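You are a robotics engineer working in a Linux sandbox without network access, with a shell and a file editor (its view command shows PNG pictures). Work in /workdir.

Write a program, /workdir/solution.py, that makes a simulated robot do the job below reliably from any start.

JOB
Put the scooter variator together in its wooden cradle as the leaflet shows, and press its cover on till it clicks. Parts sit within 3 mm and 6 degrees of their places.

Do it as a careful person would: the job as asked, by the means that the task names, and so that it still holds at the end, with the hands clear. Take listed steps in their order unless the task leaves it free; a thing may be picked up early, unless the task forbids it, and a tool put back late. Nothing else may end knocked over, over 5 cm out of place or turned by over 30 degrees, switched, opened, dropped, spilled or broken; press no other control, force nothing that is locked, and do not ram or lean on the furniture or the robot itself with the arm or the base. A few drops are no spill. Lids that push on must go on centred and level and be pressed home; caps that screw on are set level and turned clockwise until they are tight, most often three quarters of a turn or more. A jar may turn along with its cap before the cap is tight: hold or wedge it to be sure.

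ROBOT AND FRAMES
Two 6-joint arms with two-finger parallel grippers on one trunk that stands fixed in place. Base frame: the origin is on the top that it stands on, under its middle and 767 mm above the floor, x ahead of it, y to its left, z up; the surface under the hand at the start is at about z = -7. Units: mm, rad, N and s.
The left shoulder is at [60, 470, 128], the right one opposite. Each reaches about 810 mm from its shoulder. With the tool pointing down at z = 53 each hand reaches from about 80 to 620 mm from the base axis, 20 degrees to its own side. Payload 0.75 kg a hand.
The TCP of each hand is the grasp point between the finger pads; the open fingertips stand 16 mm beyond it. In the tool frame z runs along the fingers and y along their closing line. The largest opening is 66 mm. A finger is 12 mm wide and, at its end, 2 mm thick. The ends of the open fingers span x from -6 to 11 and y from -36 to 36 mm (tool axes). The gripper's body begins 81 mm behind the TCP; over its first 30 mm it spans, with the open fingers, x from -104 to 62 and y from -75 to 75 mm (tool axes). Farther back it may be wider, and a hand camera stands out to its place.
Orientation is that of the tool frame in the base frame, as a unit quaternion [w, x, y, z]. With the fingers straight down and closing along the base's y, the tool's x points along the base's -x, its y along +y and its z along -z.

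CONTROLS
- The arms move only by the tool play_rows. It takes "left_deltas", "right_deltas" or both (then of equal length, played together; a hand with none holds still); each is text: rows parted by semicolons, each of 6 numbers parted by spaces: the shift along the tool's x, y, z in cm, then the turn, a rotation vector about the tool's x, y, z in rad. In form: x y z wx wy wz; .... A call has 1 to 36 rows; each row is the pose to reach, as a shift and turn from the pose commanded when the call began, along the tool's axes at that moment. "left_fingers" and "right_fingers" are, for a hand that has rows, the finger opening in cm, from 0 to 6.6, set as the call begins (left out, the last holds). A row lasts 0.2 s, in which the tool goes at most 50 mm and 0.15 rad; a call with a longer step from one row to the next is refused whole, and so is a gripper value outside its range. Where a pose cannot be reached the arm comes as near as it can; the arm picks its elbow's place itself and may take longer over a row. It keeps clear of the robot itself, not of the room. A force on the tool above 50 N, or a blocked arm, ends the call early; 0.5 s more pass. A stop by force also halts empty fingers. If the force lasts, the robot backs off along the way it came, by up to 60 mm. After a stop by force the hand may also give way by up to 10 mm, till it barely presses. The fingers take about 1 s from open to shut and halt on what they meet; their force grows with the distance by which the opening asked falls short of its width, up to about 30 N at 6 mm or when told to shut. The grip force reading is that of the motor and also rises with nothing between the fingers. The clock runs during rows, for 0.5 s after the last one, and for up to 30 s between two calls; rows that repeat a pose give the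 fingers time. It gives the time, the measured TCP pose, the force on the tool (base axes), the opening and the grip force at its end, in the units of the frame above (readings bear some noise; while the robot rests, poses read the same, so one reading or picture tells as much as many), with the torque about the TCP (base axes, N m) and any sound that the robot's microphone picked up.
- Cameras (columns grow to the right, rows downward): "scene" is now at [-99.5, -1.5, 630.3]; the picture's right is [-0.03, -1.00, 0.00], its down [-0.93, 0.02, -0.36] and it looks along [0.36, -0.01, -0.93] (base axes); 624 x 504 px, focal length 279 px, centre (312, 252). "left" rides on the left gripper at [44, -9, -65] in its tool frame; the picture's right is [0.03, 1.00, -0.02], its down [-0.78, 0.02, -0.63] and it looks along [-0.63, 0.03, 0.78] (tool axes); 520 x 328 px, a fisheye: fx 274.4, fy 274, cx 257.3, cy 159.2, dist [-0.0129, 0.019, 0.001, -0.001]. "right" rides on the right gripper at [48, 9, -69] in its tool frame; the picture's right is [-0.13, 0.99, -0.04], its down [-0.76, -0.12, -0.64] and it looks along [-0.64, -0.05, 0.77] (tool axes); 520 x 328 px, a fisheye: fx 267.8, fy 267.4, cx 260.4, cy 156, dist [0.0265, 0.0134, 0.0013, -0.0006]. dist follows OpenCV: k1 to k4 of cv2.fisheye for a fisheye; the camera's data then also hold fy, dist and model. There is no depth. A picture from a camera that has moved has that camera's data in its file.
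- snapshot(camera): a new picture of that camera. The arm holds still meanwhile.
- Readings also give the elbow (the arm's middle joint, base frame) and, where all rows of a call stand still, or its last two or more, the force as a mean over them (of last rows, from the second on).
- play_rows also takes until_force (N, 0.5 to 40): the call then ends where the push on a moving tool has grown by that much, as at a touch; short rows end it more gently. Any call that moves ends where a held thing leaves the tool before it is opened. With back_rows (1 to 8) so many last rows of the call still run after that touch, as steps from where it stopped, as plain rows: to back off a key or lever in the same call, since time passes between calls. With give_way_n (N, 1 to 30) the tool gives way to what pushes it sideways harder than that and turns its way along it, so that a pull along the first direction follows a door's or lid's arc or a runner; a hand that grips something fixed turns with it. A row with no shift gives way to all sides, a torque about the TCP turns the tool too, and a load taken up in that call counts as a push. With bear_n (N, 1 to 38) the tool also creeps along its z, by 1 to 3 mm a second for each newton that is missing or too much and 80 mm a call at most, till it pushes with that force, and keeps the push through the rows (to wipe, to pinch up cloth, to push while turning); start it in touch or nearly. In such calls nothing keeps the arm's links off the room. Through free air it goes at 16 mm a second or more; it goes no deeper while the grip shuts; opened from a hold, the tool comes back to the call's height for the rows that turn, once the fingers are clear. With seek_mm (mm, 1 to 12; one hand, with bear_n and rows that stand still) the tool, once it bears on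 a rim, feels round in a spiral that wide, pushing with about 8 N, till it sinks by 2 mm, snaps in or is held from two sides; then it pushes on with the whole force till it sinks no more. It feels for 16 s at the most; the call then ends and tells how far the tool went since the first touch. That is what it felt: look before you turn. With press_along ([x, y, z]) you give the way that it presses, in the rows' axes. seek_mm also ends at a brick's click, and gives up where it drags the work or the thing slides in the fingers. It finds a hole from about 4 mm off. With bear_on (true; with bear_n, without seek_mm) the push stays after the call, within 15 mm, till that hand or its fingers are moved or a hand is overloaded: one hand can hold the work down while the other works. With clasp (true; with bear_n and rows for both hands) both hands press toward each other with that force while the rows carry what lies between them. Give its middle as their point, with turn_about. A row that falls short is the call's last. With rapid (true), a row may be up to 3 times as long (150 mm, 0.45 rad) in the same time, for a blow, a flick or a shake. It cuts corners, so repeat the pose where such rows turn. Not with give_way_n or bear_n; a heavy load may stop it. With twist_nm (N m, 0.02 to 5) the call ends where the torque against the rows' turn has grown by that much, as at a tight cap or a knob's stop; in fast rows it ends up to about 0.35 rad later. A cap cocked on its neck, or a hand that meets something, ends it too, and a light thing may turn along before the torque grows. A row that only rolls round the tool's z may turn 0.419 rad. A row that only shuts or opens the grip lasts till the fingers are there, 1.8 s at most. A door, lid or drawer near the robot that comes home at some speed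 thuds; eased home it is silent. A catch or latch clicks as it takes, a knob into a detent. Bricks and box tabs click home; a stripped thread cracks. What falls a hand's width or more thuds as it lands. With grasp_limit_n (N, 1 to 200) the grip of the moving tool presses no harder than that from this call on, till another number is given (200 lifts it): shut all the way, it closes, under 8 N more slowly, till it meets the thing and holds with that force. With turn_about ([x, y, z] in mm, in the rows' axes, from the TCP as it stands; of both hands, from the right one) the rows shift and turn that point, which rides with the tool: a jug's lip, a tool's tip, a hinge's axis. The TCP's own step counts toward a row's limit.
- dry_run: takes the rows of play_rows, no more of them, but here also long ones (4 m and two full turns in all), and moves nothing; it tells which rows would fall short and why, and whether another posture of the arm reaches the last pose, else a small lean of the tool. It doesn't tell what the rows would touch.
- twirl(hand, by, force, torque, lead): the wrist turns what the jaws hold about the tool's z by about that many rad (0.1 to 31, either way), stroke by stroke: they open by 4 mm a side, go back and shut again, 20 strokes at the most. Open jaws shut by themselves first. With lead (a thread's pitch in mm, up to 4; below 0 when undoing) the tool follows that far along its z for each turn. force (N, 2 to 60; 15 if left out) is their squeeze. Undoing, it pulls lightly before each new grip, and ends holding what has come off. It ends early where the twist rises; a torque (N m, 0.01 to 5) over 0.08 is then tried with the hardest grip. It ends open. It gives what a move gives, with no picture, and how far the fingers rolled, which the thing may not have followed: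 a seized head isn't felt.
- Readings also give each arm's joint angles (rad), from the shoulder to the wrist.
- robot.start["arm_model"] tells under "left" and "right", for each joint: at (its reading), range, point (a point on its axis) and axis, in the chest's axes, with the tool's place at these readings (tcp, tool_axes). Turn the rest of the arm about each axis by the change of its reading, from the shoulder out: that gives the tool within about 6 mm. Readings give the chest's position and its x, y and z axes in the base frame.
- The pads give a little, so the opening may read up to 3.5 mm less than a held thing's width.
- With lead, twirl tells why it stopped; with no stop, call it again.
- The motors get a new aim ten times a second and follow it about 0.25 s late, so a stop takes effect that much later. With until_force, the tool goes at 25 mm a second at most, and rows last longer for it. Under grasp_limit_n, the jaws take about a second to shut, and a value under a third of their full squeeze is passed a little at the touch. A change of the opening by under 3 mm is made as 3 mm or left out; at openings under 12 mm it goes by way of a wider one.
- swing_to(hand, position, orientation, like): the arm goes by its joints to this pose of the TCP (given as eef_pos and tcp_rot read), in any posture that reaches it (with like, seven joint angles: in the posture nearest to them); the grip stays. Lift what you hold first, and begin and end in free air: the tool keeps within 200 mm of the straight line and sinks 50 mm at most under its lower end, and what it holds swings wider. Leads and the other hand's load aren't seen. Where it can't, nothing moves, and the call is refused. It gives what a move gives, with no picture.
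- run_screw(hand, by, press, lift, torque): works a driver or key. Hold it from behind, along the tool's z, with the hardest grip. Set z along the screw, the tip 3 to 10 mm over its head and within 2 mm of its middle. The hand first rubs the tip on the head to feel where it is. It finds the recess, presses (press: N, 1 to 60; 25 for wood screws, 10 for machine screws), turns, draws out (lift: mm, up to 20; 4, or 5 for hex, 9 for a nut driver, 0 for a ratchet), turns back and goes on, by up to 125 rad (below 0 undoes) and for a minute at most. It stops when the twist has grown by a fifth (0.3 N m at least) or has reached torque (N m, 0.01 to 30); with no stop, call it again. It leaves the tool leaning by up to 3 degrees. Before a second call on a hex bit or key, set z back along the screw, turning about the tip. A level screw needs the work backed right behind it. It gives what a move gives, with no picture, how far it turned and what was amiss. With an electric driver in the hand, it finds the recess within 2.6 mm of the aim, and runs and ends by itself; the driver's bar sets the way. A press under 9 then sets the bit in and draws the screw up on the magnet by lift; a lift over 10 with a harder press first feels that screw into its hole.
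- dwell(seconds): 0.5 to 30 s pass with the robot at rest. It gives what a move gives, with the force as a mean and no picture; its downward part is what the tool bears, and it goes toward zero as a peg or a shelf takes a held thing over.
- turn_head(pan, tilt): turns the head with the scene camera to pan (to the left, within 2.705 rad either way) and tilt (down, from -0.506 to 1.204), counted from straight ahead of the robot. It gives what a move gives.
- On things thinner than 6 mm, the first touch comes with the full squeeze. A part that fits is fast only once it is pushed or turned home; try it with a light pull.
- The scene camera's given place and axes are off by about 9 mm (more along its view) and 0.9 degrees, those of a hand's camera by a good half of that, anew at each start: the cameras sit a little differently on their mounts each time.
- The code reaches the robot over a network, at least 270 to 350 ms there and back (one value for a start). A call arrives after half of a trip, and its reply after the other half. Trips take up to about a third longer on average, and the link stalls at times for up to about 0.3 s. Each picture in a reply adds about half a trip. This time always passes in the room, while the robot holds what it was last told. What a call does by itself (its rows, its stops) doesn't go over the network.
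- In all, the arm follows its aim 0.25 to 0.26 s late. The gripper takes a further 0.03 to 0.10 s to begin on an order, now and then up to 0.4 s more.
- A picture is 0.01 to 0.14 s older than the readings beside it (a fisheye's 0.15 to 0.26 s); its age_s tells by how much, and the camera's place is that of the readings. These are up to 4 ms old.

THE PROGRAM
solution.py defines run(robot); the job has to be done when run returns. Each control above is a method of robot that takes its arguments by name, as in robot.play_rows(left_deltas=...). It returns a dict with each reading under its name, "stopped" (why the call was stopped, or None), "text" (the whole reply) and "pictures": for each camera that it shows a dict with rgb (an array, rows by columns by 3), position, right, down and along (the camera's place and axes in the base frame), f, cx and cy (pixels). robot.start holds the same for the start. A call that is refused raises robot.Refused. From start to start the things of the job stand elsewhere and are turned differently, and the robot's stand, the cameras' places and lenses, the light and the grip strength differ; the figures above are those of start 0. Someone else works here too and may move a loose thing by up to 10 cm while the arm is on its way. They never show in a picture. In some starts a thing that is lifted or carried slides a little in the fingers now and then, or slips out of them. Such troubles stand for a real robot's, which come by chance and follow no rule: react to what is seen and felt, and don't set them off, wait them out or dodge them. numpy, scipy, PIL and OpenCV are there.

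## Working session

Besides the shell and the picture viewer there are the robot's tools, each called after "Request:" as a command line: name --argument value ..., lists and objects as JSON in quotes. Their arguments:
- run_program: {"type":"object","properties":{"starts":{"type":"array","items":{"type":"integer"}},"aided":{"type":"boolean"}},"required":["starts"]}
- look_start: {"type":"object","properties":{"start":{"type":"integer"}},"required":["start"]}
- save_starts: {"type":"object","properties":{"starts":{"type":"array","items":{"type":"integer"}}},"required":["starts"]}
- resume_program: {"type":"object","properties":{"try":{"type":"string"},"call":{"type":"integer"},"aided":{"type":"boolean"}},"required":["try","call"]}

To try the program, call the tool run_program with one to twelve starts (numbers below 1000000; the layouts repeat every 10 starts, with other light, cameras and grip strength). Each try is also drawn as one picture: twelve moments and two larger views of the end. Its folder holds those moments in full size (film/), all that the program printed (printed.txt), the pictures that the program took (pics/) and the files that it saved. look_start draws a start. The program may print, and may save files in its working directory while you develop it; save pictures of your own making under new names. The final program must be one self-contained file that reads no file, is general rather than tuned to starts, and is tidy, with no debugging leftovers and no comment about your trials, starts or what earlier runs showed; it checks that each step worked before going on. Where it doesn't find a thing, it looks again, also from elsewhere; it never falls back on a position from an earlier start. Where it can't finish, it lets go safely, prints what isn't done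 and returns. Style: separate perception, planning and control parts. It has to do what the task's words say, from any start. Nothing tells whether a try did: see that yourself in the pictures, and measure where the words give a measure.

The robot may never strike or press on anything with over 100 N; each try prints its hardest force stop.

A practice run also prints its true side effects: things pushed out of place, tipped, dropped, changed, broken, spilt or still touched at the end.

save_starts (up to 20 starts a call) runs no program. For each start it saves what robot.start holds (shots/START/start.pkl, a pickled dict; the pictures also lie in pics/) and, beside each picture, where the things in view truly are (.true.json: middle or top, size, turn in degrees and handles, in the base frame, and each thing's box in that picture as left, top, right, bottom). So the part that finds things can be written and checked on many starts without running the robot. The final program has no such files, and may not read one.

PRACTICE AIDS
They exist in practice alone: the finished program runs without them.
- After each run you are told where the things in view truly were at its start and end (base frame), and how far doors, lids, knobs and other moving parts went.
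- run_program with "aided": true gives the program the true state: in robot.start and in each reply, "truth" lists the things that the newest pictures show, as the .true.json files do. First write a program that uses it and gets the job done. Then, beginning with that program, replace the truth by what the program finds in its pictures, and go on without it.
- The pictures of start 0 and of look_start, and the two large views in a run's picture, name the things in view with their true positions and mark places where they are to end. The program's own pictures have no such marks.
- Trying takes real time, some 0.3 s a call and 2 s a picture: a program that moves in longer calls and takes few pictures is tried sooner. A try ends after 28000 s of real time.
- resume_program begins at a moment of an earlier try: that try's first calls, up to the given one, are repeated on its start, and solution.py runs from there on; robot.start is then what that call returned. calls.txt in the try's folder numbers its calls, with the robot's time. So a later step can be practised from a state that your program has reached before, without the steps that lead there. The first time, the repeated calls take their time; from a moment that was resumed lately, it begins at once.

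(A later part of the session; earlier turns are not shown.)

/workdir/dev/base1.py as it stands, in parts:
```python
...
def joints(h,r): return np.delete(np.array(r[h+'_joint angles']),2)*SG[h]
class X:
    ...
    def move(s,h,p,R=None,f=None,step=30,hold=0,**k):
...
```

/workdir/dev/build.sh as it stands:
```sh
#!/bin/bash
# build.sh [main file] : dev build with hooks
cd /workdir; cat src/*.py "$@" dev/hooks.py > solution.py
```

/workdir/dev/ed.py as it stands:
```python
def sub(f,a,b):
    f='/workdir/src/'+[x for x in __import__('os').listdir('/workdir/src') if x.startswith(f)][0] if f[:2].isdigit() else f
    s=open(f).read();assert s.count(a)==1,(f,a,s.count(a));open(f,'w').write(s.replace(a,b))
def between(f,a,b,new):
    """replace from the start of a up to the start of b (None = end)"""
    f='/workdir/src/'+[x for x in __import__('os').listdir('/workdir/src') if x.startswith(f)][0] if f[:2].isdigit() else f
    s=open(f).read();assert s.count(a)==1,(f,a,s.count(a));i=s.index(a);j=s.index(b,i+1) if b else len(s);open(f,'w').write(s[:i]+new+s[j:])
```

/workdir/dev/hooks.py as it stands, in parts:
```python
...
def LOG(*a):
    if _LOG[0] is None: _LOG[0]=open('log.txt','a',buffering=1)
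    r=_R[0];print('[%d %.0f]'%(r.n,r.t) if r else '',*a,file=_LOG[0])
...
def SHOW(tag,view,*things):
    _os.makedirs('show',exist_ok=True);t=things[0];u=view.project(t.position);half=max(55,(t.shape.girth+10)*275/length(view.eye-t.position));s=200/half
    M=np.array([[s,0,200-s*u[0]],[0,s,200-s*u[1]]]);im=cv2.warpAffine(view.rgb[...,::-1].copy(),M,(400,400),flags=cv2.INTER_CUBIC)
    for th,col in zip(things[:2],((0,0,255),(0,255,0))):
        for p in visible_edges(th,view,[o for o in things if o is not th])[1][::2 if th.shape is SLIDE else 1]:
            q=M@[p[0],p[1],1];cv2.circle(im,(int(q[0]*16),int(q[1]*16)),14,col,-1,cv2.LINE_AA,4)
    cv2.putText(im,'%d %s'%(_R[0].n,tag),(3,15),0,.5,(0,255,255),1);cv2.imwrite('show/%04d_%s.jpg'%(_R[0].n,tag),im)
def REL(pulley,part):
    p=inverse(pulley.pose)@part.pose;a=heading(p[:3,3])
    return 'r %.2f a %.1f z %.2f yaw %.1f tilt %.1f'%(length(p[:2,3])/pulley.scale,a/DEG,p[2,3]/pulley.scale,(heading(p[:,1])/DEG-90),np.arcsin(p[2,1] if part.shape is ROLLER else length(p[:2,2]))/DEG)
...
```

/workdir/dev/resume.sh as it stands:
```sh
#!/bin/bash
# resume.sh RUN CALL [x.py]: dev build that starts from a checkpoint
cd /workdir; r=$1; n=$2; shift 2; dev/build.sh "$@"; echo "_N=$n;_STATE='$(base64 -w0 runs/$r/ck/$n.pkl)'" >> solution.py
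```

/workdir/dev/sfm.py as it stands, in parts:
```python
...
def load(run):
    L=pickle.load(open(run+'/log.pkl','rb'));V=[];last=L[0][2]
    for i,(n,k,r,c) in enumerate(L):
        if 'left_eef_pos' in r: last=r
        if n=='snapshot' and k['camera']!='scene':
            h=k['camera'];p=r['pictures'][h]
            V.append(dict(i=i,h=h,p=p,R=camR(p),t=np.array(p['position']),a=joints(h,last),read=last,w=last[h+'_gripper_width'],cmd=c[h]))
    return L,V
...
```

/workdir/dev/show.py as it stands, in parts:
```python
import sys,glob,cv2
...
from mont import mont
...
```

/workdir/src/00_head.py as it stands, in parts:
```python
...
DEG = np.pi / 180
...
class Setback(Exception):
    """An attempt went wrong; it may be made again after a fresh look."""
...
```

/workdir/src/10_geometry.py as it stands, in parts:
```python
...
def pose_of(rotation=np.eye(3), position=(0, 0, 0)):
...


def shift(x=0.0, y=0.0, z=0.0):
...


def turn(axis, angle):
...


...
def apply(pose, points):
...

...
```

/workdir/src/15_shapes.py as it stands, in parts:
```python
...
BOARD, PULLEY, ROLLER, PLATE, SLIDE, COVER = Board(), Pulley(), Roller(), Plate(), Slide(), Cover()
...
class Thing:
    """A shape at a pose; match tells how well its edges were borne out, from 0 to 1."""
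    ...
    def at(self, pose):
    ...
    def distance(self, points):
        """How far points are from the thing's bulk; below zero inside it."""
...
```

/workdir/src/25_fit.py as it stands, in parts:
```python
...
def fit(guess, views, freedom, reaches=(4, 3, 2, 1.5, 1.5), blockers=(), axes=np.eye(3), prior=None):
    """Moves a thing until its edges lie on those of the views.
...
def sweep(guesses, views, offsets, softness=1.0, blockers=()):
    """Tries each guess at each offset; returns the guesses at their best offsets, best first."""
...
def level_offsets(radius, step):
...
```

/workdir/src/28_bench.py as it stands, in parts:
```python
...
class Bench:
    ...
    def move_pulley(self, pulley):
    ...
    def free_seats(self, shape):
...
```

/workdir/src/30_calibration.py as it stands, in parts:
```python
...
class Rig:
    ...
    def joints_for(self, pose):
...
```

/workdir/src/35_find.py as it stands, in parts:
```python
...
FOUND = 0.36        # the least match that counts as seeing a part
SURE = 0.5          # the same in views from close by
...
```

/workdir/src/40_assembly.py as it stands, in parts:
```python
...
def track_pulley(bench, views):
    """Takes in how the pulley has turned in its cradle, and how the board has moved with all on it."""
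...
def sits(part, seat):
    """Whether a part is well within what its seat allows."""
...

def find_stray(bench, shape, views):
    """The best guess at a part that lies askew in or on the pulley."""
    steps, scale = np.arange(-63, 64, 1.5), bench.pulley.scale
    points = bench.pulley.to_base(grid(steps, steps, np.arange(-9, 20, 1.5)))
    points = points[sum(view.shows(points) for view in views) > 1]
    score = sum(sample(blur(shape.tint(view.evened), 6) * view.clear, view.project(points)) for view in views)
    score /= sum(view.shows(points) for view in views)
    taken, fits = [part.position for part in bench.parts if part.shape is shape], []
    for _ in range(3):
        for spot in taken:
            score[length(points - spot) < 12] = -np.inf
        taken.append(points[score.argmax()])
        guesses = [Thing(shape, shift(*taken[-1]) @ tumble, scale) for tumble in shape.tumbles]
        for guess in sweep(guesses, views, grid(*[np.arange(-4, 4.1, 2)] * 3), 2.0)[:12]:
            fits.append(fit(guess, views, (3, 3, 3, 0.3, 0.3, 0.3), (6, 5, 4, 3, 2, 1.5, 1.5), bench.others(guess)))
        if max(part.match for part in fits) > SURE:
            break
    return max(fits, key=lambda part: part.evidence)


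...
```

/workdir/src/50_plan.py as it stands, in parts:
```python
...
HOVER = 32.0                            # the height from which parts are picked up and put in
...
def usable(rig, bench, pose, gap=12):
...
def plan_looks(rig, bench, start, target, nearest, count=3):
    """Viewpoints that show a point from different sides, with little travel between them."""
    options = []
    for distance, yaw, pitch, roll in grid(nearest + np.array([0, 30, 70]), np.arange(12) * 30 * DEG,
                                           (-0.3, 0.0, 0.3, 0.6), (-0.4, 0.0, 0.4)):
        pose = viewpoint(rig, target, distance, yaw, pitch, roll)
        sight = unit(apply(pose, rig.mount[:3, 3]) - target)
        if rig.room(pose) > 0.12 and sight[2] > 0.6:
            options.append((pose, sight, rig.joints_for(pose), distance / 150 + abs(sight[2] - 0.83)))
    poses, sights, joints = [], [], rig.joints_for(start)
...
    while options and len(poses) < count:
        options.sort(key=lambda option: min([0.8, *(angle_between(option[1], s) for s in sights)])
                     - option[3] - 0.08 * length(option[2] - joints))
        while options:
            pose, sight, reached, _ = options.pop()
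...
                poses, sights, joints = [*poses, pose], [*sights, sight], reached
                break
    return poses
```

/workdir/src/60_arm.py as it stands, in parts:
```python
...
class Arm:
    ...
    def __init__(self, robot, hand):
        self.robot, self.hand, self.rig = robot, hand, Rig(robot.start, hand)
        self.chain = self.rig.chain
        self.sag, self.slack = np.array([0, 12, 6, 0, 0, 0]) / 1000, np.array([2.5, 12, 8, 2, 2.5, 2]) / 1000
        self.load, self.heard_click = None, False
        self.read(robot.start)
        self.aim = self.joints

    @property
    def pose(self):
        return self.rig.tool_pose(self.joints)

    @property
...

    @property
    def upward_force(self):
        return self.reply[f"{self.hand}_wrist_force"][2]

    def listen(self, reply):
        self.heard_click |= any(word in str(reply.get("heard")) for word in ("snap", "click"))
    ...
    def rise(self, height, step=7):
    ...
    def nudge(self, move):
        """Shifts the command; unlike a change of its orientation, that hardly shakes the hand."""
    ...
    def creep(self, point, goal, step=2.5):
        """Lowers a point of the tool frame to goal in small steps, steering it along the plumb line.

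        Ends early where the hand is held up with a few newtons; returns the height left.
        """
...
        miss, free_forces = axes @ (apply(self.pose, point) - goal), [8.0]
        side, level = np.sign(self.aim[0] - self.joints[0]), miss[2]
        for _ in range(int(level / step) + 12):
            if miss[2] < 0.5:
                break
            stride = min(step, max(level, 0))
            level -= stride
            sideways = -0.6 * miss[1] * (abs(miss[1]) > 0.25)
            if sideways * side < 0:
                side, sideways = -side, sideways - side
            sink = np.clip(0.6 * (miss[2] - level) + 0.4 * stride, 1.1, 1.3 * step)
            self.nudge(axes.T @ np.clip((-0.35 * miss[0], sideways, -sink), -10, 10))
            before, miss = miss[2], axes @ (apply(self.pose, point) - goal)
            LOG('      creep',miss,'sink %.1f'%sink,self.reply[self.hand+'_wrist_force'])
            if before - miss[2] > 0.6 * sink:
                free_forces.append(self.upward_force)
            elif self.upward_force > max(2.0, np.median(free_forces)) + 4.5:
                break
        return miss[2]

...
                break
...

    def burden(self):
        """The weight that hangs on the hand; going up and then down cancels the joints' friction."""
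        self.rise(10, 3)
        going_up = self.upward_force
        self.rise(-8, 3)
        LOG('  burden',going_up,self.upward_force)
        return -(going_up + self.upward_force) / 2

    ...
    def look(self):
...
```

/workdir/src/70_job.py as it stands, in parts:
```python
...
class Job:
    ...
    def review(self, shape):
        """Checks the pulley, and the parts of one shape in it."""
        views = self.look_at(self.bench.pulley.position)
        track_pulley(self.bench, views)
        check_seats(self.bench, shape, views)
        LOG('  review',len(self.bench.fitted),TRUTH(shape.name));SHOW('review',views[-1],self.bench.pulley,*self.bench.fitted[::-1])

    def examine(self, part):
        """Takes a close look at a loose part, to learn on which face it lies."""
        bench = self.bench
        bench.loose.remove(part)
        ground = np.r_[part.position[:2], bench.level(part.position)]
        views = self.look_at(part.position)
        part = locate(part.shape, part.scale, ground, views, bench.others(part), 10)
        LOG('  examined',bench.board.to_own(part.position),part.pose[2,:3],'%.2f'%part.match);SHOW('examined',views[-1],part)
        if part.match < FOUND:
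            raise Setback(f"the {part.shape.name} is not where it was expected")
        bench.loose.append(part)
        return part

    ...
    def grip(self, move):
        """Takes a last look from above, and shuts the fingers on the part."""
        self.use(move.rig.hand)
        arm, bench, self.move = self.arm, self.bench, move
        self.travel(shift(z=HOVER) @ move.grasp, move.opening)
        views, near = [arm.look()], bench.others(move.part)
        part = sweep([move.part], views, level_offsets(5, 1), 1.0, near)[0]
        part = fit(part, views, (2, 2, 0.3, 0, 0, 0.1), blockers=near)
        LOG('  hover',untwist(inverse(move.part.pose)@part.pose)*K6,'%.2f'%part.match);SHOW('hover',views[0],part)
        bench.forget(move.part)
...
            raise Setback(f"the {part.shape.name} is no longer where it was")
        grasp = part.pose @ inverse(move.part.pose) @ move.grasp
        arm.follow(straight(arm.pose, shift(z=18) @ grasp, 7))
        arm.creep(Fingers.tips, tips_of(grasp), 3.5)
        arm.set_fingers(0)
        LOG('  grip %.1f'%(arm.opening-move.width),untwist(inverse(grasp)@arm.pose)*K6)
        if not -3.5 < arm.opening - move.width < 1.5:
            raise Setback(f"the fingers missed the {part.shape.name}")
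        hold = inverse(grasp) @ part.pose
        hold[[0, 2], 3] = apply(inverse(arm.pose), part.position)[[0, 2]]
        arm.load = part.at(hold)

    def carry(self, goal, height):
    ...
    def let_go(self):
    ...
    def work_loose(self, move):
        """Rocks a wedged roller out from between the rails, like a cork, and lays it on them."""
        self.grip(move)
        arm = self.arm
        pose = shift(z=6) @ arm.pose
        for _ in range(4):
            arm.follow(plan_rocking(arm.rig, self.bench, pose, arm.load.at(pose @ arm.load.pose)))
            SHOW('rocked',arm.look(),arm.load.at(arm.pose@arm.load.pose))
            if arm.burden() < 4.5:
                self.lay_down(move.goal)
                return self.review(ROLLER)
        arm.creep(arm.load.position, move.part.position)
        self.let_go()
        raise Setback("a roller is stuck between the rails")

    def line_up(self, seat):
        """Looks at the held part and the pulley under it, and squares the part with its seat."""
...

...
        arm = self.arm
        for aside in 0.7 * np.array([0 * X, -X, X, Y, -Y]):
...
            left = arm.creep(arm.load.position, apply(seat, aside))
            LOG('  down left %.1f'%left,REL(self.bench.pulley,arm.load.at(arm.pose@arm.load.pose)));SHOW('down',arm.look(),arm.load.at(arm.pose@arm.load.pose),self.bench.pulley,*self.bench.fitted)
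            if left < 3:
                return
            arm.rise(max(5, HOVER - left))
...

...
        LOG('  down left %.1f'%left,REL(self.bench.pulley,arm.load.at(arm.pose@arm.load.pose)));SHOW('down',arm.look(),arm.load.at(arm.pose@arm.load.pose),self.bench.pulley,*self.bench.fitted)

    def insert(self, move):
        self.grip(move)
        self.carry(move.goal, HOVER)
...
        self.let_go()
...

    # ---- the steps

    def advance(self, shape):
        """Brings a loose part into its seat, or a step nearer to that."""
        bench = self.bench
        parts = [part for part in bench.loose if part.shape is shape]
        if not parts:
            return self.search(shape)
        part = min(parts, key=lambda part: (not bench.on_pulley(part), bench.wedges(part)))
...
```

```bash
cd /workdir && python - <<'E'
import sys;sys.path.insert(0,'dev')
from ed import *
sub('50','''    poses, sights, joints = [], [], rig.joints_for(start)
''','''    poses, sights, joints = [], [], rig.joints_for(start)
    subjects = [part for part in bench.parts if part.distance(target) < 5]
''')
sub('50','''            if usable(rig, bench, pose) and bench.distance(target + np.outer(range(25, 120, 5), sight)).min() > 5:
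''','''            line = target + np.outer(range(25, 120, 5), sight)
            if usable(rig, bench, pose) and bench.distance(line, subjects).min() > 5:
''')
sub('60','''    def burden(self):''','''    def sidle(self, point, goal):
        """Turns at the waist alone, which keeps the height, till a point of the tool frame is abreast of goal."""
        for _ in range(6):
            left = (goal - apply(self.pose, point)) @ self.axes[1]
            LOG('      sidle',self.axes@(apply(self.pose, point)-goal),self.reply[self.hand+'_wrist_force'])
            if abs(left) < 0.6:
                break
            self.nudge(np.sign(left) * max(abs(left), 1.1) * self.axes[1])

    def burden(self):''')
sub('60','''        outward = turn(Z, self.joints[0])[:3, 0]
        axes = np.array([outward, np.cross(Z, outward), Z])
''','''        axes = self.axes
''')
sub('60','''    @property
    def upward_force(self):''','''    @property
    def axes(self):
        """Outward, to the left and up, as seen from the arm."""
        return turn(Z, -self.joints[0])[:3, :3]

    @property
    def upward_force(self):''')
sub('70','''        if part.match < SURE:
            raise Setback(f"the {part.shape.name} is not where it was expected")''','''        if part.match < FOUND:
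            raise Setback(f"the {part.shape.name} is not where it was expected")''')
sub('70','''        if part.match < SURE:
            raise Setback(f"the {part.shape.name} is no longer where it was")''','''        if part.match < min(SURE, 0.8 * move.part.match):
            raise Setback(f"the {part.shape.name} is no longer where it was")''')
between('70','    def insert(self, move):','    # ---- the steps','''    def lower(self, goal):
        """Lowers the held part into its seat; where it catches, it is lifted and tried a little aside."""
        arm = self.arm
        for aside in 0.7 * np.array([0 * X, -X, X, Y, -Y]):
            seat = self.line_up(goal)
            left = arm.creep(arm.load.position, apply(seat, aside))
            LOG('  down left %.1f'%left,REL(self.bench.pulley,arm.load.at(arm.pose@arm.load.pose)));SHOW('down',arm.look(),arm.load.at(arm.pose@arm.load.pose),self.bench.pulley,*self.bench.fitted)
            if left < 3:
                return
            arm.rise(max(5, HOVER - left))
        raise Setback(f"the {arm.load.shape.name} doesn't go into its seat")

    def hook(self, goal):
        """Lowers the cover aslant and draws its low side up to the pulley's rim, which centres it."""
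        arm, middle = self.arm, goal[:3, 3] + 8 * Z
        outward, low_side, _ = arm.axes
        self.line_up(shift(*middle + 1.5 * low_side) @ turn(outward, -6 * DEG) @ pose_of(goal[:3, :3]))
        left = arm.creep(arm.load.position, middle + 1.5 * low_side)
        arm.sidle(arm.load.position, middle - 1.4 * low_side)
        LOG('  down left %.1f'%left,REL(self.bench.pulley,arm.load.at(arm.pose@arm.load.pose)));SHOW('down',arm.look(),arm.load.at(arm.pose@arm.load.pose),self.bench.pulley,*self.bench.fitted)

    def insert(self, move):
        self.grip(move)
        self.carry(move.goal, HOVER)
        (self.hook if move.part.shape is COVER else self.lower)(move.goal)
        self.bench.fitted.append(move.part.at(move.goal))
        self.let_go()
        self.review(move.part.shape)

''')
E
grep -n CHECKP runs/021_start65/log.txt | tail -2;grep -n CHECKP runs/021_start63/log.txt | tail -1;grep -n CHECKP runs/021_start69/log.txt | tail -1; dev/resume.sh 021_start65 461
```

```text
312:[461 757] CHECKPOINT
313:[461 757] CHECKPOINT
345:[511 842] CHECKPOINT
299:[443 778] CHECKPOINT
```

Request:
resume_program --try "021_start65" --call 461 --aided true

```text
start 65: the program ran to its end; ended at 885 s after 75 calls; force stops 0; side effects: none; picture: runs/022_start65/film.png
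truly, at the start (base frame, mm): yellow roller middle [203.0, 114.0, 14.0], turned 73.0 degrees; yellow roller middle [230.0, 217.0, 14.0], turned 1.0 degrees; yellow roller middle [231.0, 168.0, 14.0], turned 1.0 degrees; yellow roller middle [290.0, 169.0, 14.0], turned -89.0 degrees; yellow roller middle [229.0, 266.0, 14.0], turned -1.0 degrees; yellow roller middle [202.0, 44.0, 14.0], turned -103.0 degrees; ramp plate middle [249.0, -98.0, 21.0], turned 78.0 degrees; slide piece middle [289.0, 218.0, 13.0], turned 110.0 degrees; slide piece middle [378.0, 256.0, 12.0], turned 131.0 degrees; slide piece middle [287.0, 258.0, 12.0], turned -98.0 degrees; variator cover middle [355.0, -159.0, 20.0], turned -80.0 degrees; variator pulley middle [292.0, 52.0, 27.0], turned -89.0 degrees; variator leaflet middle [527.0, 49.0, 116.0], turned -87.0 degrees; blue parts board middle [292.0, 52.0, 6.0], turned -89.0 degrees; rag middle [275.0, -384.0, 12.0], its own corners [[270.0, -373.0, 3.0], [302.0, -399.0, -6.0], [435.0, -366.0, -5.0], [210.0, -305.0, -1.0]], 45% lying open; drive plate middle [693.0, -256.0, 12.0], turned 124.0 degrees
truly, at the end (base frame, mm): ramp plate middle [290.0, 53.0, 43.0], turned 32.0 degrees; variator cover middle [290.0, 52.0, 46.0], turned -153.0 degrees; rag middle [275.0, -384.0, 12.0], its own corners [[270.0, -373.0, 3.0], [302.0, -399.0, -6.0], [435.0, -366.0, -5.0], [210.0, -305.0, -1.0]], 45% lying open
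The variator is together, and its cover has clicked.
```

```bash
cd /workdir; cut -c1-190 runs/022_start65/log.txt | grep -v -E "creep \[[^]]* (1[0-9]|2[0-9])\.[0-9 ]*\] sink"; python dev/show.py 022 "" 3 400
```

```text
[461 0] CHECKPOINT
[461 0] CHECKPOINT
[461 0] CHECKPOINT
[461 0] CHECKPOINT
[461 0] insert cover [  55.31 -205.84    1.3 ] right yaw -224 pitch -16 room 0.83 -> yaw 61 pitch -16 room 0.60 w 37.0/46.0
[468 776]   track [-0.16  0.08  0.7  -0.1  -0.06 -0.19] 0.79
[470 785]   hover [-0.78 -0.07  0.07 -0.   -0.    0.08] 0.84
[474 790]       creep [ 0.33 -0.13  7.32] sink 3.7 [1.1, 1.4, 3.7]
[475 791]       creep [ 0.19 -0.15  4.49] sink 3.3 [1.9, 1.1, 3.0]
[476 792]       creep [ 0.73 -0.23  0.84] sink 3.7 [0.6, 1.4, 3.5]
[477 793]       creep [ 0.01  0.05 -0.41] sink 1.1 [2.2, 0.2, 3.0]
[478 794]   grip -0.3 [-0.12  0.39  1.27  0.21  0.    0.22]
[481 800]   held [ 0.15 -0.24  0.06] [ 0.38  0.12 -0.25] 0.82 pulley [0. 0.] 0.00 0.00
[488 808]       creep [-0.59 -0.14  7.95] sink 2.3 [0.7, 1.5, 2.7]
[489 809]       creep [-0.74 -0.35  5.73] sink 2.2 [0.4, 0.2, 2.5]
[490 810]       creep [-0.07 -0.15  2.95] sink 2.3 [-0.6, 0.5, 2.2]
[491 811]       creep [ 0.51 -0.19  1.2 ] sink 2.2 [0.3, 0.5, 2.5]
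[492 812]       creep [-0.07 -0.12 -0.59] sink 1.1 [1.6, 2.6, 3.0]
[492 812]       sidle [ 0.06  2.77 -0.59] [1.6, 2.6, 3.0]
[493 813]       sidle [ 0.24  2.72 -0.6 ] [-0.6, 1.1, 2.7]
[494 814]       sidle [-0.03  1.31 -1.24] [-2.2, -3.4, 0.0]
[495 815]       sidle [-0.14  1.18 -1.27] [-2.1, -1.0, 2.6]
[496 816]       sidle [-0.25  1.38 -2.12] [-4.0, -5.7, 0.1]
[497 817]       sidle [-0.11  1.27 -2.05] [0.8, 1.3, 1.4]
[498 818]   down left -0.6 r 0.19 a -104.3 z 1.07 yaw -134.6 tilt 5.8
[507 832]   track [-1.29  1.28  0.09  0.   -0.    6.  ] 0.69
[507 832]     seen r 1.88 a -73.9 z -4.11 yaw 0.0 tilt 0.4 0.81 True
[507 832]   review 11 truth (r1.0 a58 z12 y-95 t0) pyaw -88.0
[507 832] CHECKPOINT
[507 832] CHECKPOINT
[510 846]   hover [ 0.7  -0.33 -0.41  0.    0.   -0.14] 0.84
[514 851]       creep [-1.02  0.17  8.64] sink 3.5 [0.3, -1.2, 2.2]
[515 852]       creep [0.11 0.23 3.58] sink 4.0 [1.5, -1.1, 2.5]
[516 853]       creep [-0.58  0.24  0.4 ] sink 3.0 [0.7, -0.9, 2.9]
[517 854]   grip -0.3 [ 0.63  0.14 -0.2  -0.    0.09  0.55]
[518 855]       press [288.93  51.64  55.8 ] [-0.7, -0.8, 7.8]
[519 856]       press [288.97  51.56  55.6 ] [-0.9, 0.2, 13.6]
[520 857]       press [288.87  51.22  55.75] [-4.2, 3.9, 15.0]
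[521 858]       press [288.75  51.24  55.65] [-2.7, 5.3, 19.3]
[522 859]       press [288.82  51.    55.42] [-3.2, 6.0, 20.8]
[523 860] !! play_rows None ['heard: snap']
[523 860]       press [288.64  51.51  54.59] [-3.9, 8.2, 24.7]
[524 861]       press [288.74  51.34  54.19] [-5.5, 9.3, 27.4]
[535 879]   track [ 0.6   0.13 -0.19 -0.04 -0.01  2.25] 0.81
[535 879]     seen r 1.73 a -86.2 z -5.45 yaw 0.0 tilt 0.4 0.84 True
[535 879]   review 11 truth (r0.0 a58 z10 y-95 t0) pyaw -88.0
[535 879] CHECKPOINT
[536 885] end; cpu 7
6
```

View /tmp/a.png

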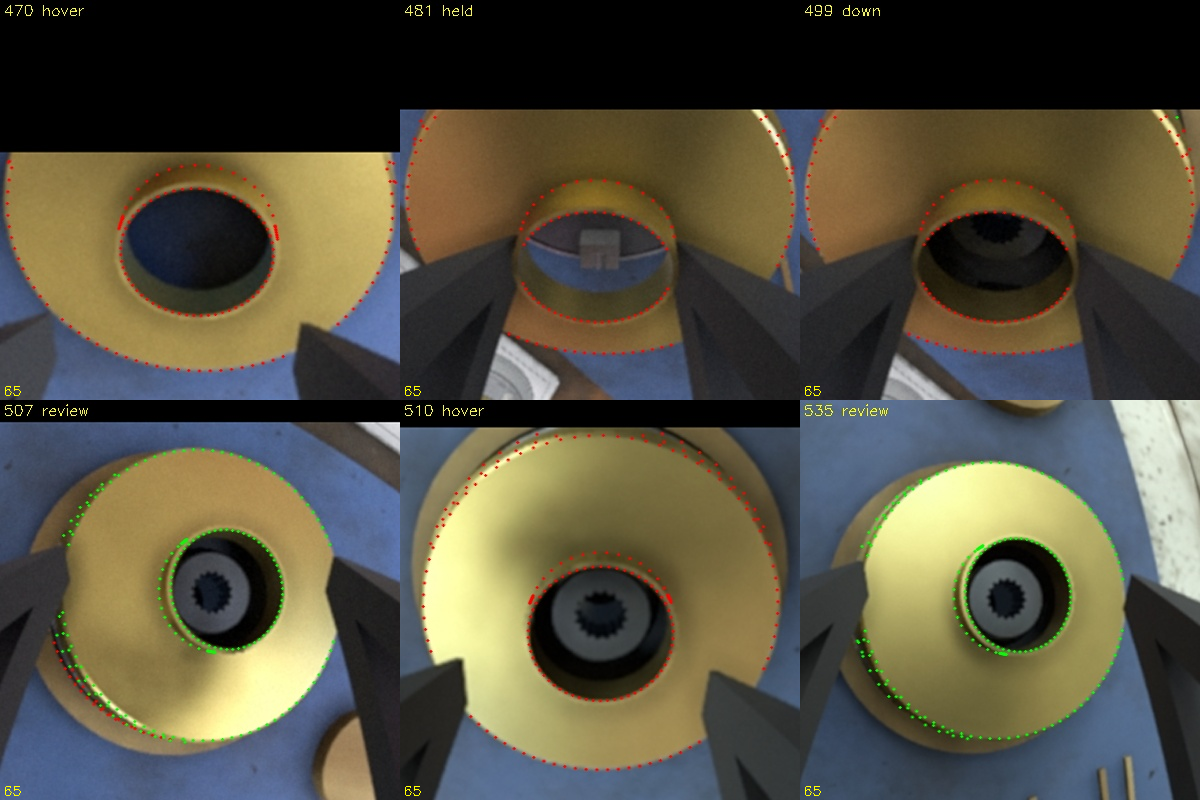

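```bash
cd /workdir && python - <<'E'
import sys;sys.path.insert(0,'dev')
from ed import *
sub('40','''def find_stray(bench, shape, views):''','''def track_cover(bench, views):
    """Whether the cover lies on the pulley; once it is down, it shows where the hidden pulley is."""
    bench.fitted = [part for part in bench.fitted if part.shape is not COVER]
    seat = bench.free_seats(COVER)[0]
    guess = sweep([Thing(COVER, seat, bench.pulley.scale)], views, level_offsets(20, 1.5), 1.5)[0]
    cover = fit(guess, views, (2, 2, 2, 0.05, 0.05, 0), (8, 6, 4, 3, 2, 1.5))
    way = shift(*(cover.position - seat[:3, 3])[:2])
    if cover.match > SURE and sits(cover, way @ seat):
        bench.move_pulley(bench.pulley.at(way @ bench.pulley.pose))
    return cover.match > SURE


def find_stray(bench, shape, views):''')
sub('70','''        track_pulley(self.bench, views)
        check_seats''','''        if not (shape is COVER and track_cover(self.bench, views)):
            track_pulley(self.bench, views)
        check_seats''')
sub('70','middle - 1.4 * low_side','middle - 1.2 * low_side')
sub('70','goal[:3, 3] + 8 * Z','goal[:3, 3] + 8.5 * Z')
sub('60','''        for _ in range(6):
            left = (goal''','''        for _ in range(4):
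            left = (goal''')
E
dev/build.sh
```

```text
(no output)
```

Request:
run_program --starts '[71,72,73,74,75,76,77,78,79,80]' --aided true

```text
start 71: the program ran to its end; ended at 921 s after 531 calls; force stops 0; side effects: none; picture: runs/023_start71/film.png
truly, at the start (base frame, mm): yellow roller middle [209.0, 223.0, 19.0], turned -156.0 degrees; yellow roller middle [194.0, 185.0, 19.0], turned -173.0 degrees; yellow roller middle [220.0, 129.0, 19.0], turned -7.0 degrees; yellow roller middle [245.0, 239.0, 19.0], turned 10.0 degrees; yellow roller middle [155.0, 271.0, 19.0], turned 171.0 degrees; yellow roller middle [277.0, 136.0, 19.0], turned 173.0 degrees; ramp plate middle [238.0, -76.0, 25.0], turned -49.0 degrees; slide piece middle [148.0, -28.0, 5.0], turned 94.0 degrees; slide piece middle [158.0, 144.0, 17.0], turned -56.0 degrees; slide piece middle [272.0, 186.0, 17.0], turned 29.0 degrees; variator cover middle [332.0, -135.0, 24.0], turned 160.0 degrees; rag middle [294.0, -403.0, 17.0], its own corners [[288.0, -393.0, 9.0], [322.0, -415.0, 0.0], [451.0, -370.0, 0.0], [222.0, -331.0, 5.0]], 45% lying open; variator leaflet middle [490.0, 48.0, 136.0], turned -83.0 degrees; variator pulley middle [270.0, 32.0, 31.0], turned -83.0 degrees; drive plate middle [693.0, -292.0, 18.0], turned -84.0 degrees; blue parts board middle [270.0, 32.0, 11.0], turned -83.0 degrees
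truly, at the end (base frame, mm): ramp plate middle [270.0, 33.0, 47.0], turned 37.0 degrees; slide piece middle [293.0, 3.0, 44.0], turned -53.0 degrees; slide piece middle [233.0, 28.0, 44.0], turned -173.0 degrees; variator cover middle [270.0, 33.0, 50.0], turned 165.0 degrees; rag middle [294.0, -403.0, 17.0], its own corners [[288.0, -393.0, 9.0], [322.0, -415.0, 0.0], [451.0, -370.0, 0.0], [222.0, -331.0, 5.0]], 45% lying open
The variator is together, and its cover has clicked.

start 72: the program ran to its end; ended at 901 s after 519 calls; force stops 0; side effects: none; picture: runs/023_start72/film.png
truly, at the start (base frame, mm): yellow roller middle [183.0, 130.0, 11.0], turned -169.0 degrees; yellow roller middle [160.0, 15.0, 11.0], turned -84.0 degrees; yellow roller middle [311.0, -87.0, 11.0], turned 121.0 degrees; yellow roller middle [204.0, 224.0, 11.0], turned -8.0 degrees; yellow roller middle [208.0, 172.0, 11.0], turned 177.0 degrees; yellow roller middle [263.0, 127.0, 11.0], turned 109.0 degrees; ramp plate middle [224.0, -83.0, 17.0], turned -139.0 degrees; slide piece middle [177.0, 177.0, 9.0], turned -178.0 degrees; slide piece middle [147.0, 229.0, 9.0], turned -51.0 degrees; slide piece middle [115.0, 174.0, -2.0], turned 29.0 degrees; variator cover middle [300.0, -172.0, 16.0], turned 74.0 degrees; variator leaflet middle [473.0, 36.0, 128.0], turned -84.0 degrees; variator pulley middle [253.0, 22.0, 23.0], turned -84.0 degrees; blue parts board middle [253.0, 22.0, 3.0], turned -84.0 degrees; rag middle [274.0, -414.0, 9.0], its own corners [[267.0, -403.0, 0.0], [301.0, -426.0, -9.0], [431.0, -382.0, -8.0], [202.0, -341.0, -4.0]], 45% lying open
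truly, at the end (base frame, mm): ramp plate middle [253.0, 23.0, 39.0], turned 156.0 degrees; slide piece middle [216.0, 19.0, 37.0], turned -174.0 degrees; slide piece middle [269.0, 57.0, 37.0], turned 66.0 degrees; slide piece middle [275.0, -8.0, 36.0], turned -55.0 degrees; variator cover middle [253.0, 22.0, 43.0], turned -117.0 degrees; rag middle [274.0, -414.0, 9.0], its own corners [[267.0, -403.0, 0.0], [301.0, -426.0, -9.0], [431.0, -382.0, -8.0], [202.0, -341.0, -4.0]], 45% lying open
The variator is together, and its cover has clicked.

start 73: the program ran to its end; ended at 2364 s after 1154 calls; force stops 0; side effects: none; picture: runs/023_start73/film.png
truly, at the start (base frame, mm): yellow roller middle [188.0, 245.0, 19.0], turned -160.0 degrees; yellow roller middle [197.0, 193.0, 19.0], turned 176.0 degrees; yellow roller middle [238.0, 145.0, 19.0], turned -2.0 degrees; yellow roller middle [272.0, 247.0, 19.0], turned -180.0 degrees; yellow roller middle [275.0, 197.0, 19.0], turned 0.0 degrees; yellow roller middle [298.0, 148.0, 19.0], turned -163.0 degrees; ramp plate middle [242.0, -90.0, 26.0], turned 9.0 degrees; slide piece middle [118.0, 279.0, 4.0], turned -146.0 degrees; slide piece middle [194.0, 316.0, 5.0], turned -167.0 degrees; slide piece middle [401.0, 324.0, 4.0], turned -85.0 degrees; variator cover middle [365.0, -163.0, 25.0], turned 93.0 degrees; variator pulley middle [287.0, 28.0, 32.0], turned -86.0 degrees; blue parts board middle [287.0, 28.0, 11.0], turned -86.0 degrees; variator leaflet middle [507.0, 33.0, 132.0], turned -86.0 degrees; rag middle [288.0, -408.0, 16.0], its own corners [[283.0, -397.0, 7.0], [316.0, -422.0, -2.0], [447.0, -383.0, -1.0], [220.0, -332.0, 3.0]], 45% lying open
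truly, at the end (base frame, mm): ramp plate middle [288.0, 28.0, 48.0], turned -84.0 degrees; slide piece middle [118.0, 279.0, 4.0], turned -146.0 degrees; slide piece middle [303.0, 63.0, 45.0], turned 66.0 degrees; slide piece middle [310.0, -5.0, 46.0], turned -54.0 degrees; variator cover middle [365.0, -163.0, 25.0], turned 93.0 degrees; rag middle [288.0, -408.0, 16.0], its own corners [[283.0, -397.0, 7.0], [316.0, -422.0, -2.0], [447.0, -383.0, -1.0], [220.0, -332.0, 3.0]], 45% lying open
Stopped, as a slide piece was not found or would not stay in its seat. Not done: fit 1 x slide piece, fit 1 x cover, press the cover on.

start 74: the program ran to its end; ended at 1064 s after 607 calls; force stops 0; side effects: none; picture: runs/023_start74/film.png
truly, at the start (base frame, mm): yellow roller middle [227.0, 199.0, 12.0], turned 96.0 degrees; yellow roller middle [190.0, 187.0, 12.0], turned -168.0 degrees; yellow roller middle [174.0, 144.0, 12.0], turned -174.0 degrees; yellow roller middle [223.0, 237.0, 12.0], turned 7.0 degrees; yellow roller middle [323.0, 178.0, 12.0], turned -124.0 degrees; yellow roller middle [232.0, 150.0, 12.0], turned -171.0 degrees; ramp plate middle [208.0, -80.0, 19.0], turned 60.0 degrees; slide piece middle [83.0, 201.0, -1.0], turned 59.0 degrees; slide piece middle [164.0, 241.0, 11.0], turned 97.0 degrees; slide piece middle [130.0, 182.0, 11.0], turned 174.0 degrees; variator cover middle [325.0, -142.0, 18.0], turned -65.0 degrees; variator pulley middle [245.0, 34.0, 25.0], turned -84.0 degrees; blue parts board middle [245.0, 34.0, 4.0], turned -84.0 degrees; variator leaflet middle [477.0, 38.0, 122.0], turned -84.0 degrees
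truly, at the end (base frame, mm): ramp plate middle [245.0, 34.0, 41.0], turned 156.0 degrees; slide piece middle [261.0, 69.0, 38.0], turned 66.0 degrees; slide piece middle [207.0, 30.0, 38.0], turned -175.0 degrees; slide piece middle [268.0, 4.0, 38.0], turned -54.0 degrees; variator cover middle [245.0, 34.0, 44.0], turned -1.0 degrees; rag middle [265.0, -401.0, 10.0], its own corners [[259.0, -391.0, 1.0], [292.0, -414.0, -8.0], [422.0, -370.0, -7.0], [193.0, -328.0, -3.0]], 45% lying open; drive plate middle [607.0, -275.0, 9.0], turned -50.0 degrees
The variator is together, and its cover has clicked.

start 75: the program ran to its end; ended at 911 s after 540 calls; force stops 0; side effects: none; picture: runs/023_start75/film.png
truly, at the start (base frame, mm): yellow roller middle [203.0, 114.0, 14.0], turned 73.0 degrees; yellow roller middle [230.0, 217.0, 14.0], turned 1.0 degrees; yellow roller middle [231.0, 168.0, 14.0], turned 1.0 degrees; yellow roller middle [290.0, 169.0, 14.0], turned -89.0 degrees; yellow roller middle [229.0, 266.0, 14.0], turned -1.0 degrees; yellow roller middle [202.0, 44.0, 14.0], turned -103.0 degrees; ramp plate middle [249.0, -98.0, 21.0], turned 78.0 degrees; slide piece middle [289.0, 218.0, 12.0], turned 109.0 degrees; slide piece middle [378.0, 256.0, 12.0], turned 131.0 degrees; slide piece middle [288.0, 259.0, 12.0], turned -100.0 degrees; variator cover middle [355.0, -159.0, 20.0], turned -80.0 degrees; variator pulley middle [292.0, 52.0, 27.0], turned -89.0 degrees; blue parts board middle [292.0, 52.0, 6.0], turned -89.0 degrees; variator leaflet middle [527.0, 49.0, 116.0], turned -87.0 degrees; rag middle [275.0, -384.0, 12.0], its own corners [[270.0, -373.0, 3.0], [302.0, -399.0, -6.0], [435.0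, -366.0, -5.0], [210.0, -305.0, -1.0]], 45% lying open
truly, at the end (base frame, mm): ramp plate middle [290.0, 52.0, 43.0], turned 152.0 degrees; variator cover middle [290.0, 52.0, 46.0], turned -151.0 degrees; rag middle [275.0, -384.0, 12.0], its own corners [[270.0, -373.0, 3.0], [302.0, -399.0, -6.0], [435.0, -366.0, -5.0], [210.0, -305.0, -1.0]], 45% lying open
The variator is together, and its cover has clicked.

start 76: the program ran to its end; ended at 930 s after 586 calls; force stops 0; side effects: none; picture: runs/023_start76/film.png
truly, at the start (base frame, mm): yellow roller middle [167.0, 275.0, 16.0], turned -140.0 degrees; yellow roller middle [234.0, 255.0, 16.0], turned -8.0 degrees; yellow roller middle [219.0, 207.0, 16.0], turned -85.0 degrees; yellow roller middle [269.0, 296.0, 16.0], turned 175.0 degrees; yellow roller middle [293.0, 255.0, 16.0], turned -169.0 degrees; yellow roller middle [235.0, 341.0, 16.0], turned -68.0 degrees; ramp plate middle [263.0, -31.0, 23.0], turned -21.0 degrees; slide piece middle [277.0, 213.0, 14.0], turned 174.0 degrees; slide piece middle [211.0, 304.0, 14.0], turned 174.0 degrees; slide piece middle [370.0, 8.0, 14.0], turned -23.0 degrees; variator cover middle [365.0, -69.0, 22.0], turned 85.0 degrees; rag middle [297.0, -339.0, 14.0], its own corners [[291.0, -329.0, 5.0], [325.0, -352.0, -4.0], [455.0, -311.0, -3.0], [227.0, -264.0, 1.0]], 45% lying open; drive plate middle [669.0, -198.0, 14.0], turned -77.0 degrees
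truly, at the end (base frame, mm): ramp plate middle [286.0, 98.0, 44.0], turned 35.0 degrees; variator cover middle [287.0, 97.0, 48.0], turned 150.0 degrees; rag middle [297.0, -339.0, 14.0], its own corners [[291.0, -329.0, 5.0], [325.0, -352.0, -4.0], [455.0, -311.0, -3.0], [227.0, -264.0, 1.0]], 45% lying open; variator pulley middle [287.0, 97.0, 29.0], turned -85.0 degrees; blue parts board middle [287.0, 97.0, 8.0], turned -85.0 degrees; variator leaflet middle [512.0, 96.0, 125.0], turned -85.0 degrees
The variator is together, and its cover has clicked.

start 77: the program ran to its end; ended at 1628 s after 559 calls; force stops 0; side effects: none; picture: runs/023_start77/film.png
truly, at the start (base frame, mm): yellow roller middle [203.0, 176.0, 13.0], turned 96.0 degrees; yellow roller middle [347.0, 271.0, 13.0], turned 113.0 degrees; yellow roller middle [209.0, 127.0, 13.0], turned -175.0 degrees; yellow roller middle [158.0, 254.0, 13.0], turned 146.0 degrees; yellow roller middle [261.0, 183.0, 13.0], turned 98.0 degrees; yellow roller middle [267.0, 134.0, 13.0], turned 4.0 degrees; ramp plate middle [252.0, -115.0, 20.0], turned -98.0 degrees; slide piece middle [363.0, 322.0, 0.0], turned -46.0 degrees; slide piece middle [233.0, 239.0, 12.0], turned 162.0 degrees; slide piece middle [197.0, 223.0, 12.0], turned -173.0 degrees; variator cover middle [355.0, -181.0, 19.0], turned -77.0 degrees; variator pulley middle [281.0, 19.0, 26.0], turned -83.0 degrees; blue parts board middle [281.0, 19.0, 6.0], turned -83.0 degrees; variator leaflet middle [508.0, 39.0, 125.0], turned -82.0 degrees; rag middle [306.0, -417.0, 11.0], its own corners [[300.0, -406.0, 3.0], [334.0, -428.0, -6.0], [463.0, -383.0, -6.0], [233.0, -344.0, -1.0]], 45%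 lying open
truly, at the end (base frame, mm): yellow roller middle [194.0, 182.0, 13.0], turned 98.0 degrees; yellow roller middle [250.0, 35.0, 27.0], turned 163.0 degrees; yellow roller middle [293.0, 43.0, 27.0], turned 42.0 degrees; yellow roller middle [279.0, 3.0, 27.0], turned -80.0 degrees; yellow roller middle [252.0, 189.0, 13.0], turned 98.0 degrees; yellow roller middle [255.0, 11.0, 27.0], turned 41.0 degrees; ramp plate middle [248.0, -108.0, 20.0], turned -97.0 degrees; slide piece middle [363.0, 322.0, 0.0], turned -46.0 degrees; slide piece middle [223.0, 246.0, 12.0], turned 163.0 degrees; slide piece middle [188.0, 230.0, 12.0], turned -172.0 degrees; variator cover middle [351.0, -173.0, 19.0], turned -76.0 degrees; rag middle [306.0, -417.0, 11.0], its own corners [[300.0, -406.0, 3.0], [334.0, -428.0, -6.0], [463.0, -383.0, -6.0], [233.0, -344.0, -1.0]], 45% lying open
Stopped, as no hand can take hold of a roller. Not done: fit 2 x roller, fit 1 x ramp plate, fit 3 x slide piece, fit 1 x cover, press the cover on.

start 78: the program ran to its end; ended at 905 s after 529 calls; force stops 0; side effects: none; picture: runs/023_start78/film.png
truly, at the start (base frame, mm): yellow roller middle [149.0, 246.0, 14.0], turned -137.0 degrees; yellow roller middle [184.0, 202.0, 14.0], turned -83.0 degrees; yellow roller middle [189.0, 155.0, 14.0], turned -173.0 degrees; yellow roller middle [212.0, 267.0, 14.0], turned 172.0 degrees; yellow roller middle [221.0, 204.0, 14.0], turned 175.0 degrees; yellow roller middle [247.0, 161.0, 14.0], turned 11.0 degrees; ramp plate middle [225.0, -71.0, 21.0], turned -100.0 degrees; slide piece middle [178.0, 271.0, 12.0], turned 179.0 degrees; slide piece middle [256.0, 334.0, 1.0], turned -105.0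 degrees; slide piece middle [349.0, 41.0, 12.0], turned 105.0 degrees; variator cover middle [342.0, -157.0, 20.0], turned 9.0 degrees; variator pulley middle [260.0, 46.0, 27.0], turned -83.0 degrees; blue parts board middle [260.0, 46.0, 6.0], turned -83.0 degrees; variator leaflet middle [487.0, 53.0, 117.0], turned -84.0 degrees; rag middle [283.0, -389.0, 12.0], its own corners [[277.0, -379.0, 3.0], [311.0, -401.0, -6.0], [440.0, -356.0, -5.0], [211.0, -316.0, -1.0]], 45% lying open
truly, at the end (base frame, mm): ramp plate middle [260.0, 48.0, 42.0], turned -83.0 degrees; variator cover middle [259.0, 48.0, 46.0], turned -28.0 degrees; rag middle [283.0, -389.0, 12.0], its own corners [[277.0, -379.0, 3.0], [311.0, -401.0, -6.0], [440.0, -356.0, -5.0], [211.0, -316.0, -1.0]], 45% lying open
The variator is together, and its cover has clicked.

start 79: the program ran to its end; ended at 906 s after 514 calls; force stops 0; side effects: none; picture: runs/023_start79/film.png
truly, at the start (base frame, mm): yellow roller middle [175.0, 219.0, 14.0], turned -176.0 degrees; yellow roller middle [181.0, 170.0, 14.0], turned 5.0 degrees; yellow roller middle [322.0, -110.0, 14.0], turned -131.0 degrees; yellow roller middle [234.0, 226.0, 14.0], turned -173.0 degrees; yellow roller middle [239.0, 177.0, 14.0], turned 4.0 degrees; yellow roller middle [225.0, 118.0, 14.0], turned 77.0 degrees; ramp plate middle [234.0, -107.0, 21.0], turned -65.0 degrees; slide piece middle [290.0, 105.0, 13.0], turned -36.0 degrees; slide piece middle [117.0, 65.0, 1.0], turned -98.0 degrees; slide piece middle [186.0, 128.0, 13.0], turned -79.0 degrees; variator cover middle [323.0, -201.0, 20.0], turned 7.0 degrees; variator leaflet middle [479.0, 62.0, 131.0], turned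 -83.0 degrees; variator pulley middle [259.0, 12.0, 27.0], turned -83.0 degrees; blue parts board middle [259.0, 12.0, 6.0], turned -83.0 degrees; rag middle [284.0, -423.0, 12.0], its own corners [[278.0, -413.0, 3.0], [312.0, -435.0, -6.0], [441.0, -390.0, -5.0], [212.0, -351.0, -1.0]], 45% lying open
truly, at the end (base frame, mm): ramp plate middle [260.0, 12.0, 43.0], turned 36.0 degrees; slide piece middle [222.0, 8.0, 40.0], turned -174.0 degrees; slide piece middle [282.0, -19.0, 40.0], turned -54.0 degrees; slide piece middle [276.0, 48.0, 41.0], turned 67.0 degrees; variator cover middle [260.0, 12.0, 47.0], turned 27.0 degrees; rag middle [284.0, -423.0, 12.0], its own corners [[278.0, -413.0, 3.0], [312.0, -435.0, -6.0], [441.0, -390.0, -5.0], [212.0, -351.0, -1.0]], 45% lying open; drive plate middle [673.0, -316.0, 11.0], turned -54.0 degrees
The variator is together, and its cover has clicked.

start 80: the program ran to its end; ended at 989 s after 607 calls; force stops 0; side effects: none; picture: runs/023_start80/film.png
truly, at the start (base frame, mm): yellow roller middle [248.0, 234.0, 13.0], turned 179.0 degrees; yellow roller middle [248.0, 169.0, 13.0], turned 179.0 degrees; yellow roller middle [247.0, 139.0, 13.0], turned 179.0 degrees; yellow roller middle [288.0, 228.0, 13.0], turned 176.0 degrees; yellow roller middle [377.0, 274.0, 13.0], turned 153.0 degrees; yellow roller middle [304.0, 138.0, 13.0], turned -1.0 degrees; ramp plate middle [251.0, -104.0, 20.0], turned 58.0 degrees; slide piece middle [174.0, 70.0, -1.0], turned 3.0 degrees; slide piece middle [329.0, 175.0, 11.0], turned -12.0 degrees; slide piece middle [174.0, 88.0, -1.0], turned -19.0 degrees; variator cover middle [334.0, -180.0, 19.0], turned -83.0 degrees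; variator pulley middle [302.0, 24.0, 25.0], turned -91.0 degrees; variator leaflet middle [523.0, 10.0, 131.0], turned -91.0 degrees; blue parts board middle [302.0, 24.0, 5.0], turned -91.0 degrees; rag middle [268.0, -411.0, 11.0], its own corners [[264.0, -400.0, 3.0], [294.0, -427.0, -7.0], [428.0, -399.0, -6.0], [206.0, -329.0, -1.0]], 45% lying open
truly, at the end (base frame, mm): ramp plate middle [304.0, 25.0, 41.0], turned 29.0 degrees; slide piece middle [266.0, 25.0, 38.0], turned 178.0 degrees; slide piece middle [323.0, 57.0, 39.0], turned 59.0 degrees; slide piece middle [322.0, -8.0, 39.0], turned -61.0 degrees; variator cover middle [303.0, 25.0, 45.0], turned -114.0 degrees; rag middle [269.0, -411.0, 7.0], its own corners [[263.0, -399.0, 2.0], [295.0, -427.0, -7.0], [429.0, -396.0, -5.0], [206.0, -329.0, -2.0]], 46% lying open
The variator is together, and its cover has clicked.
```

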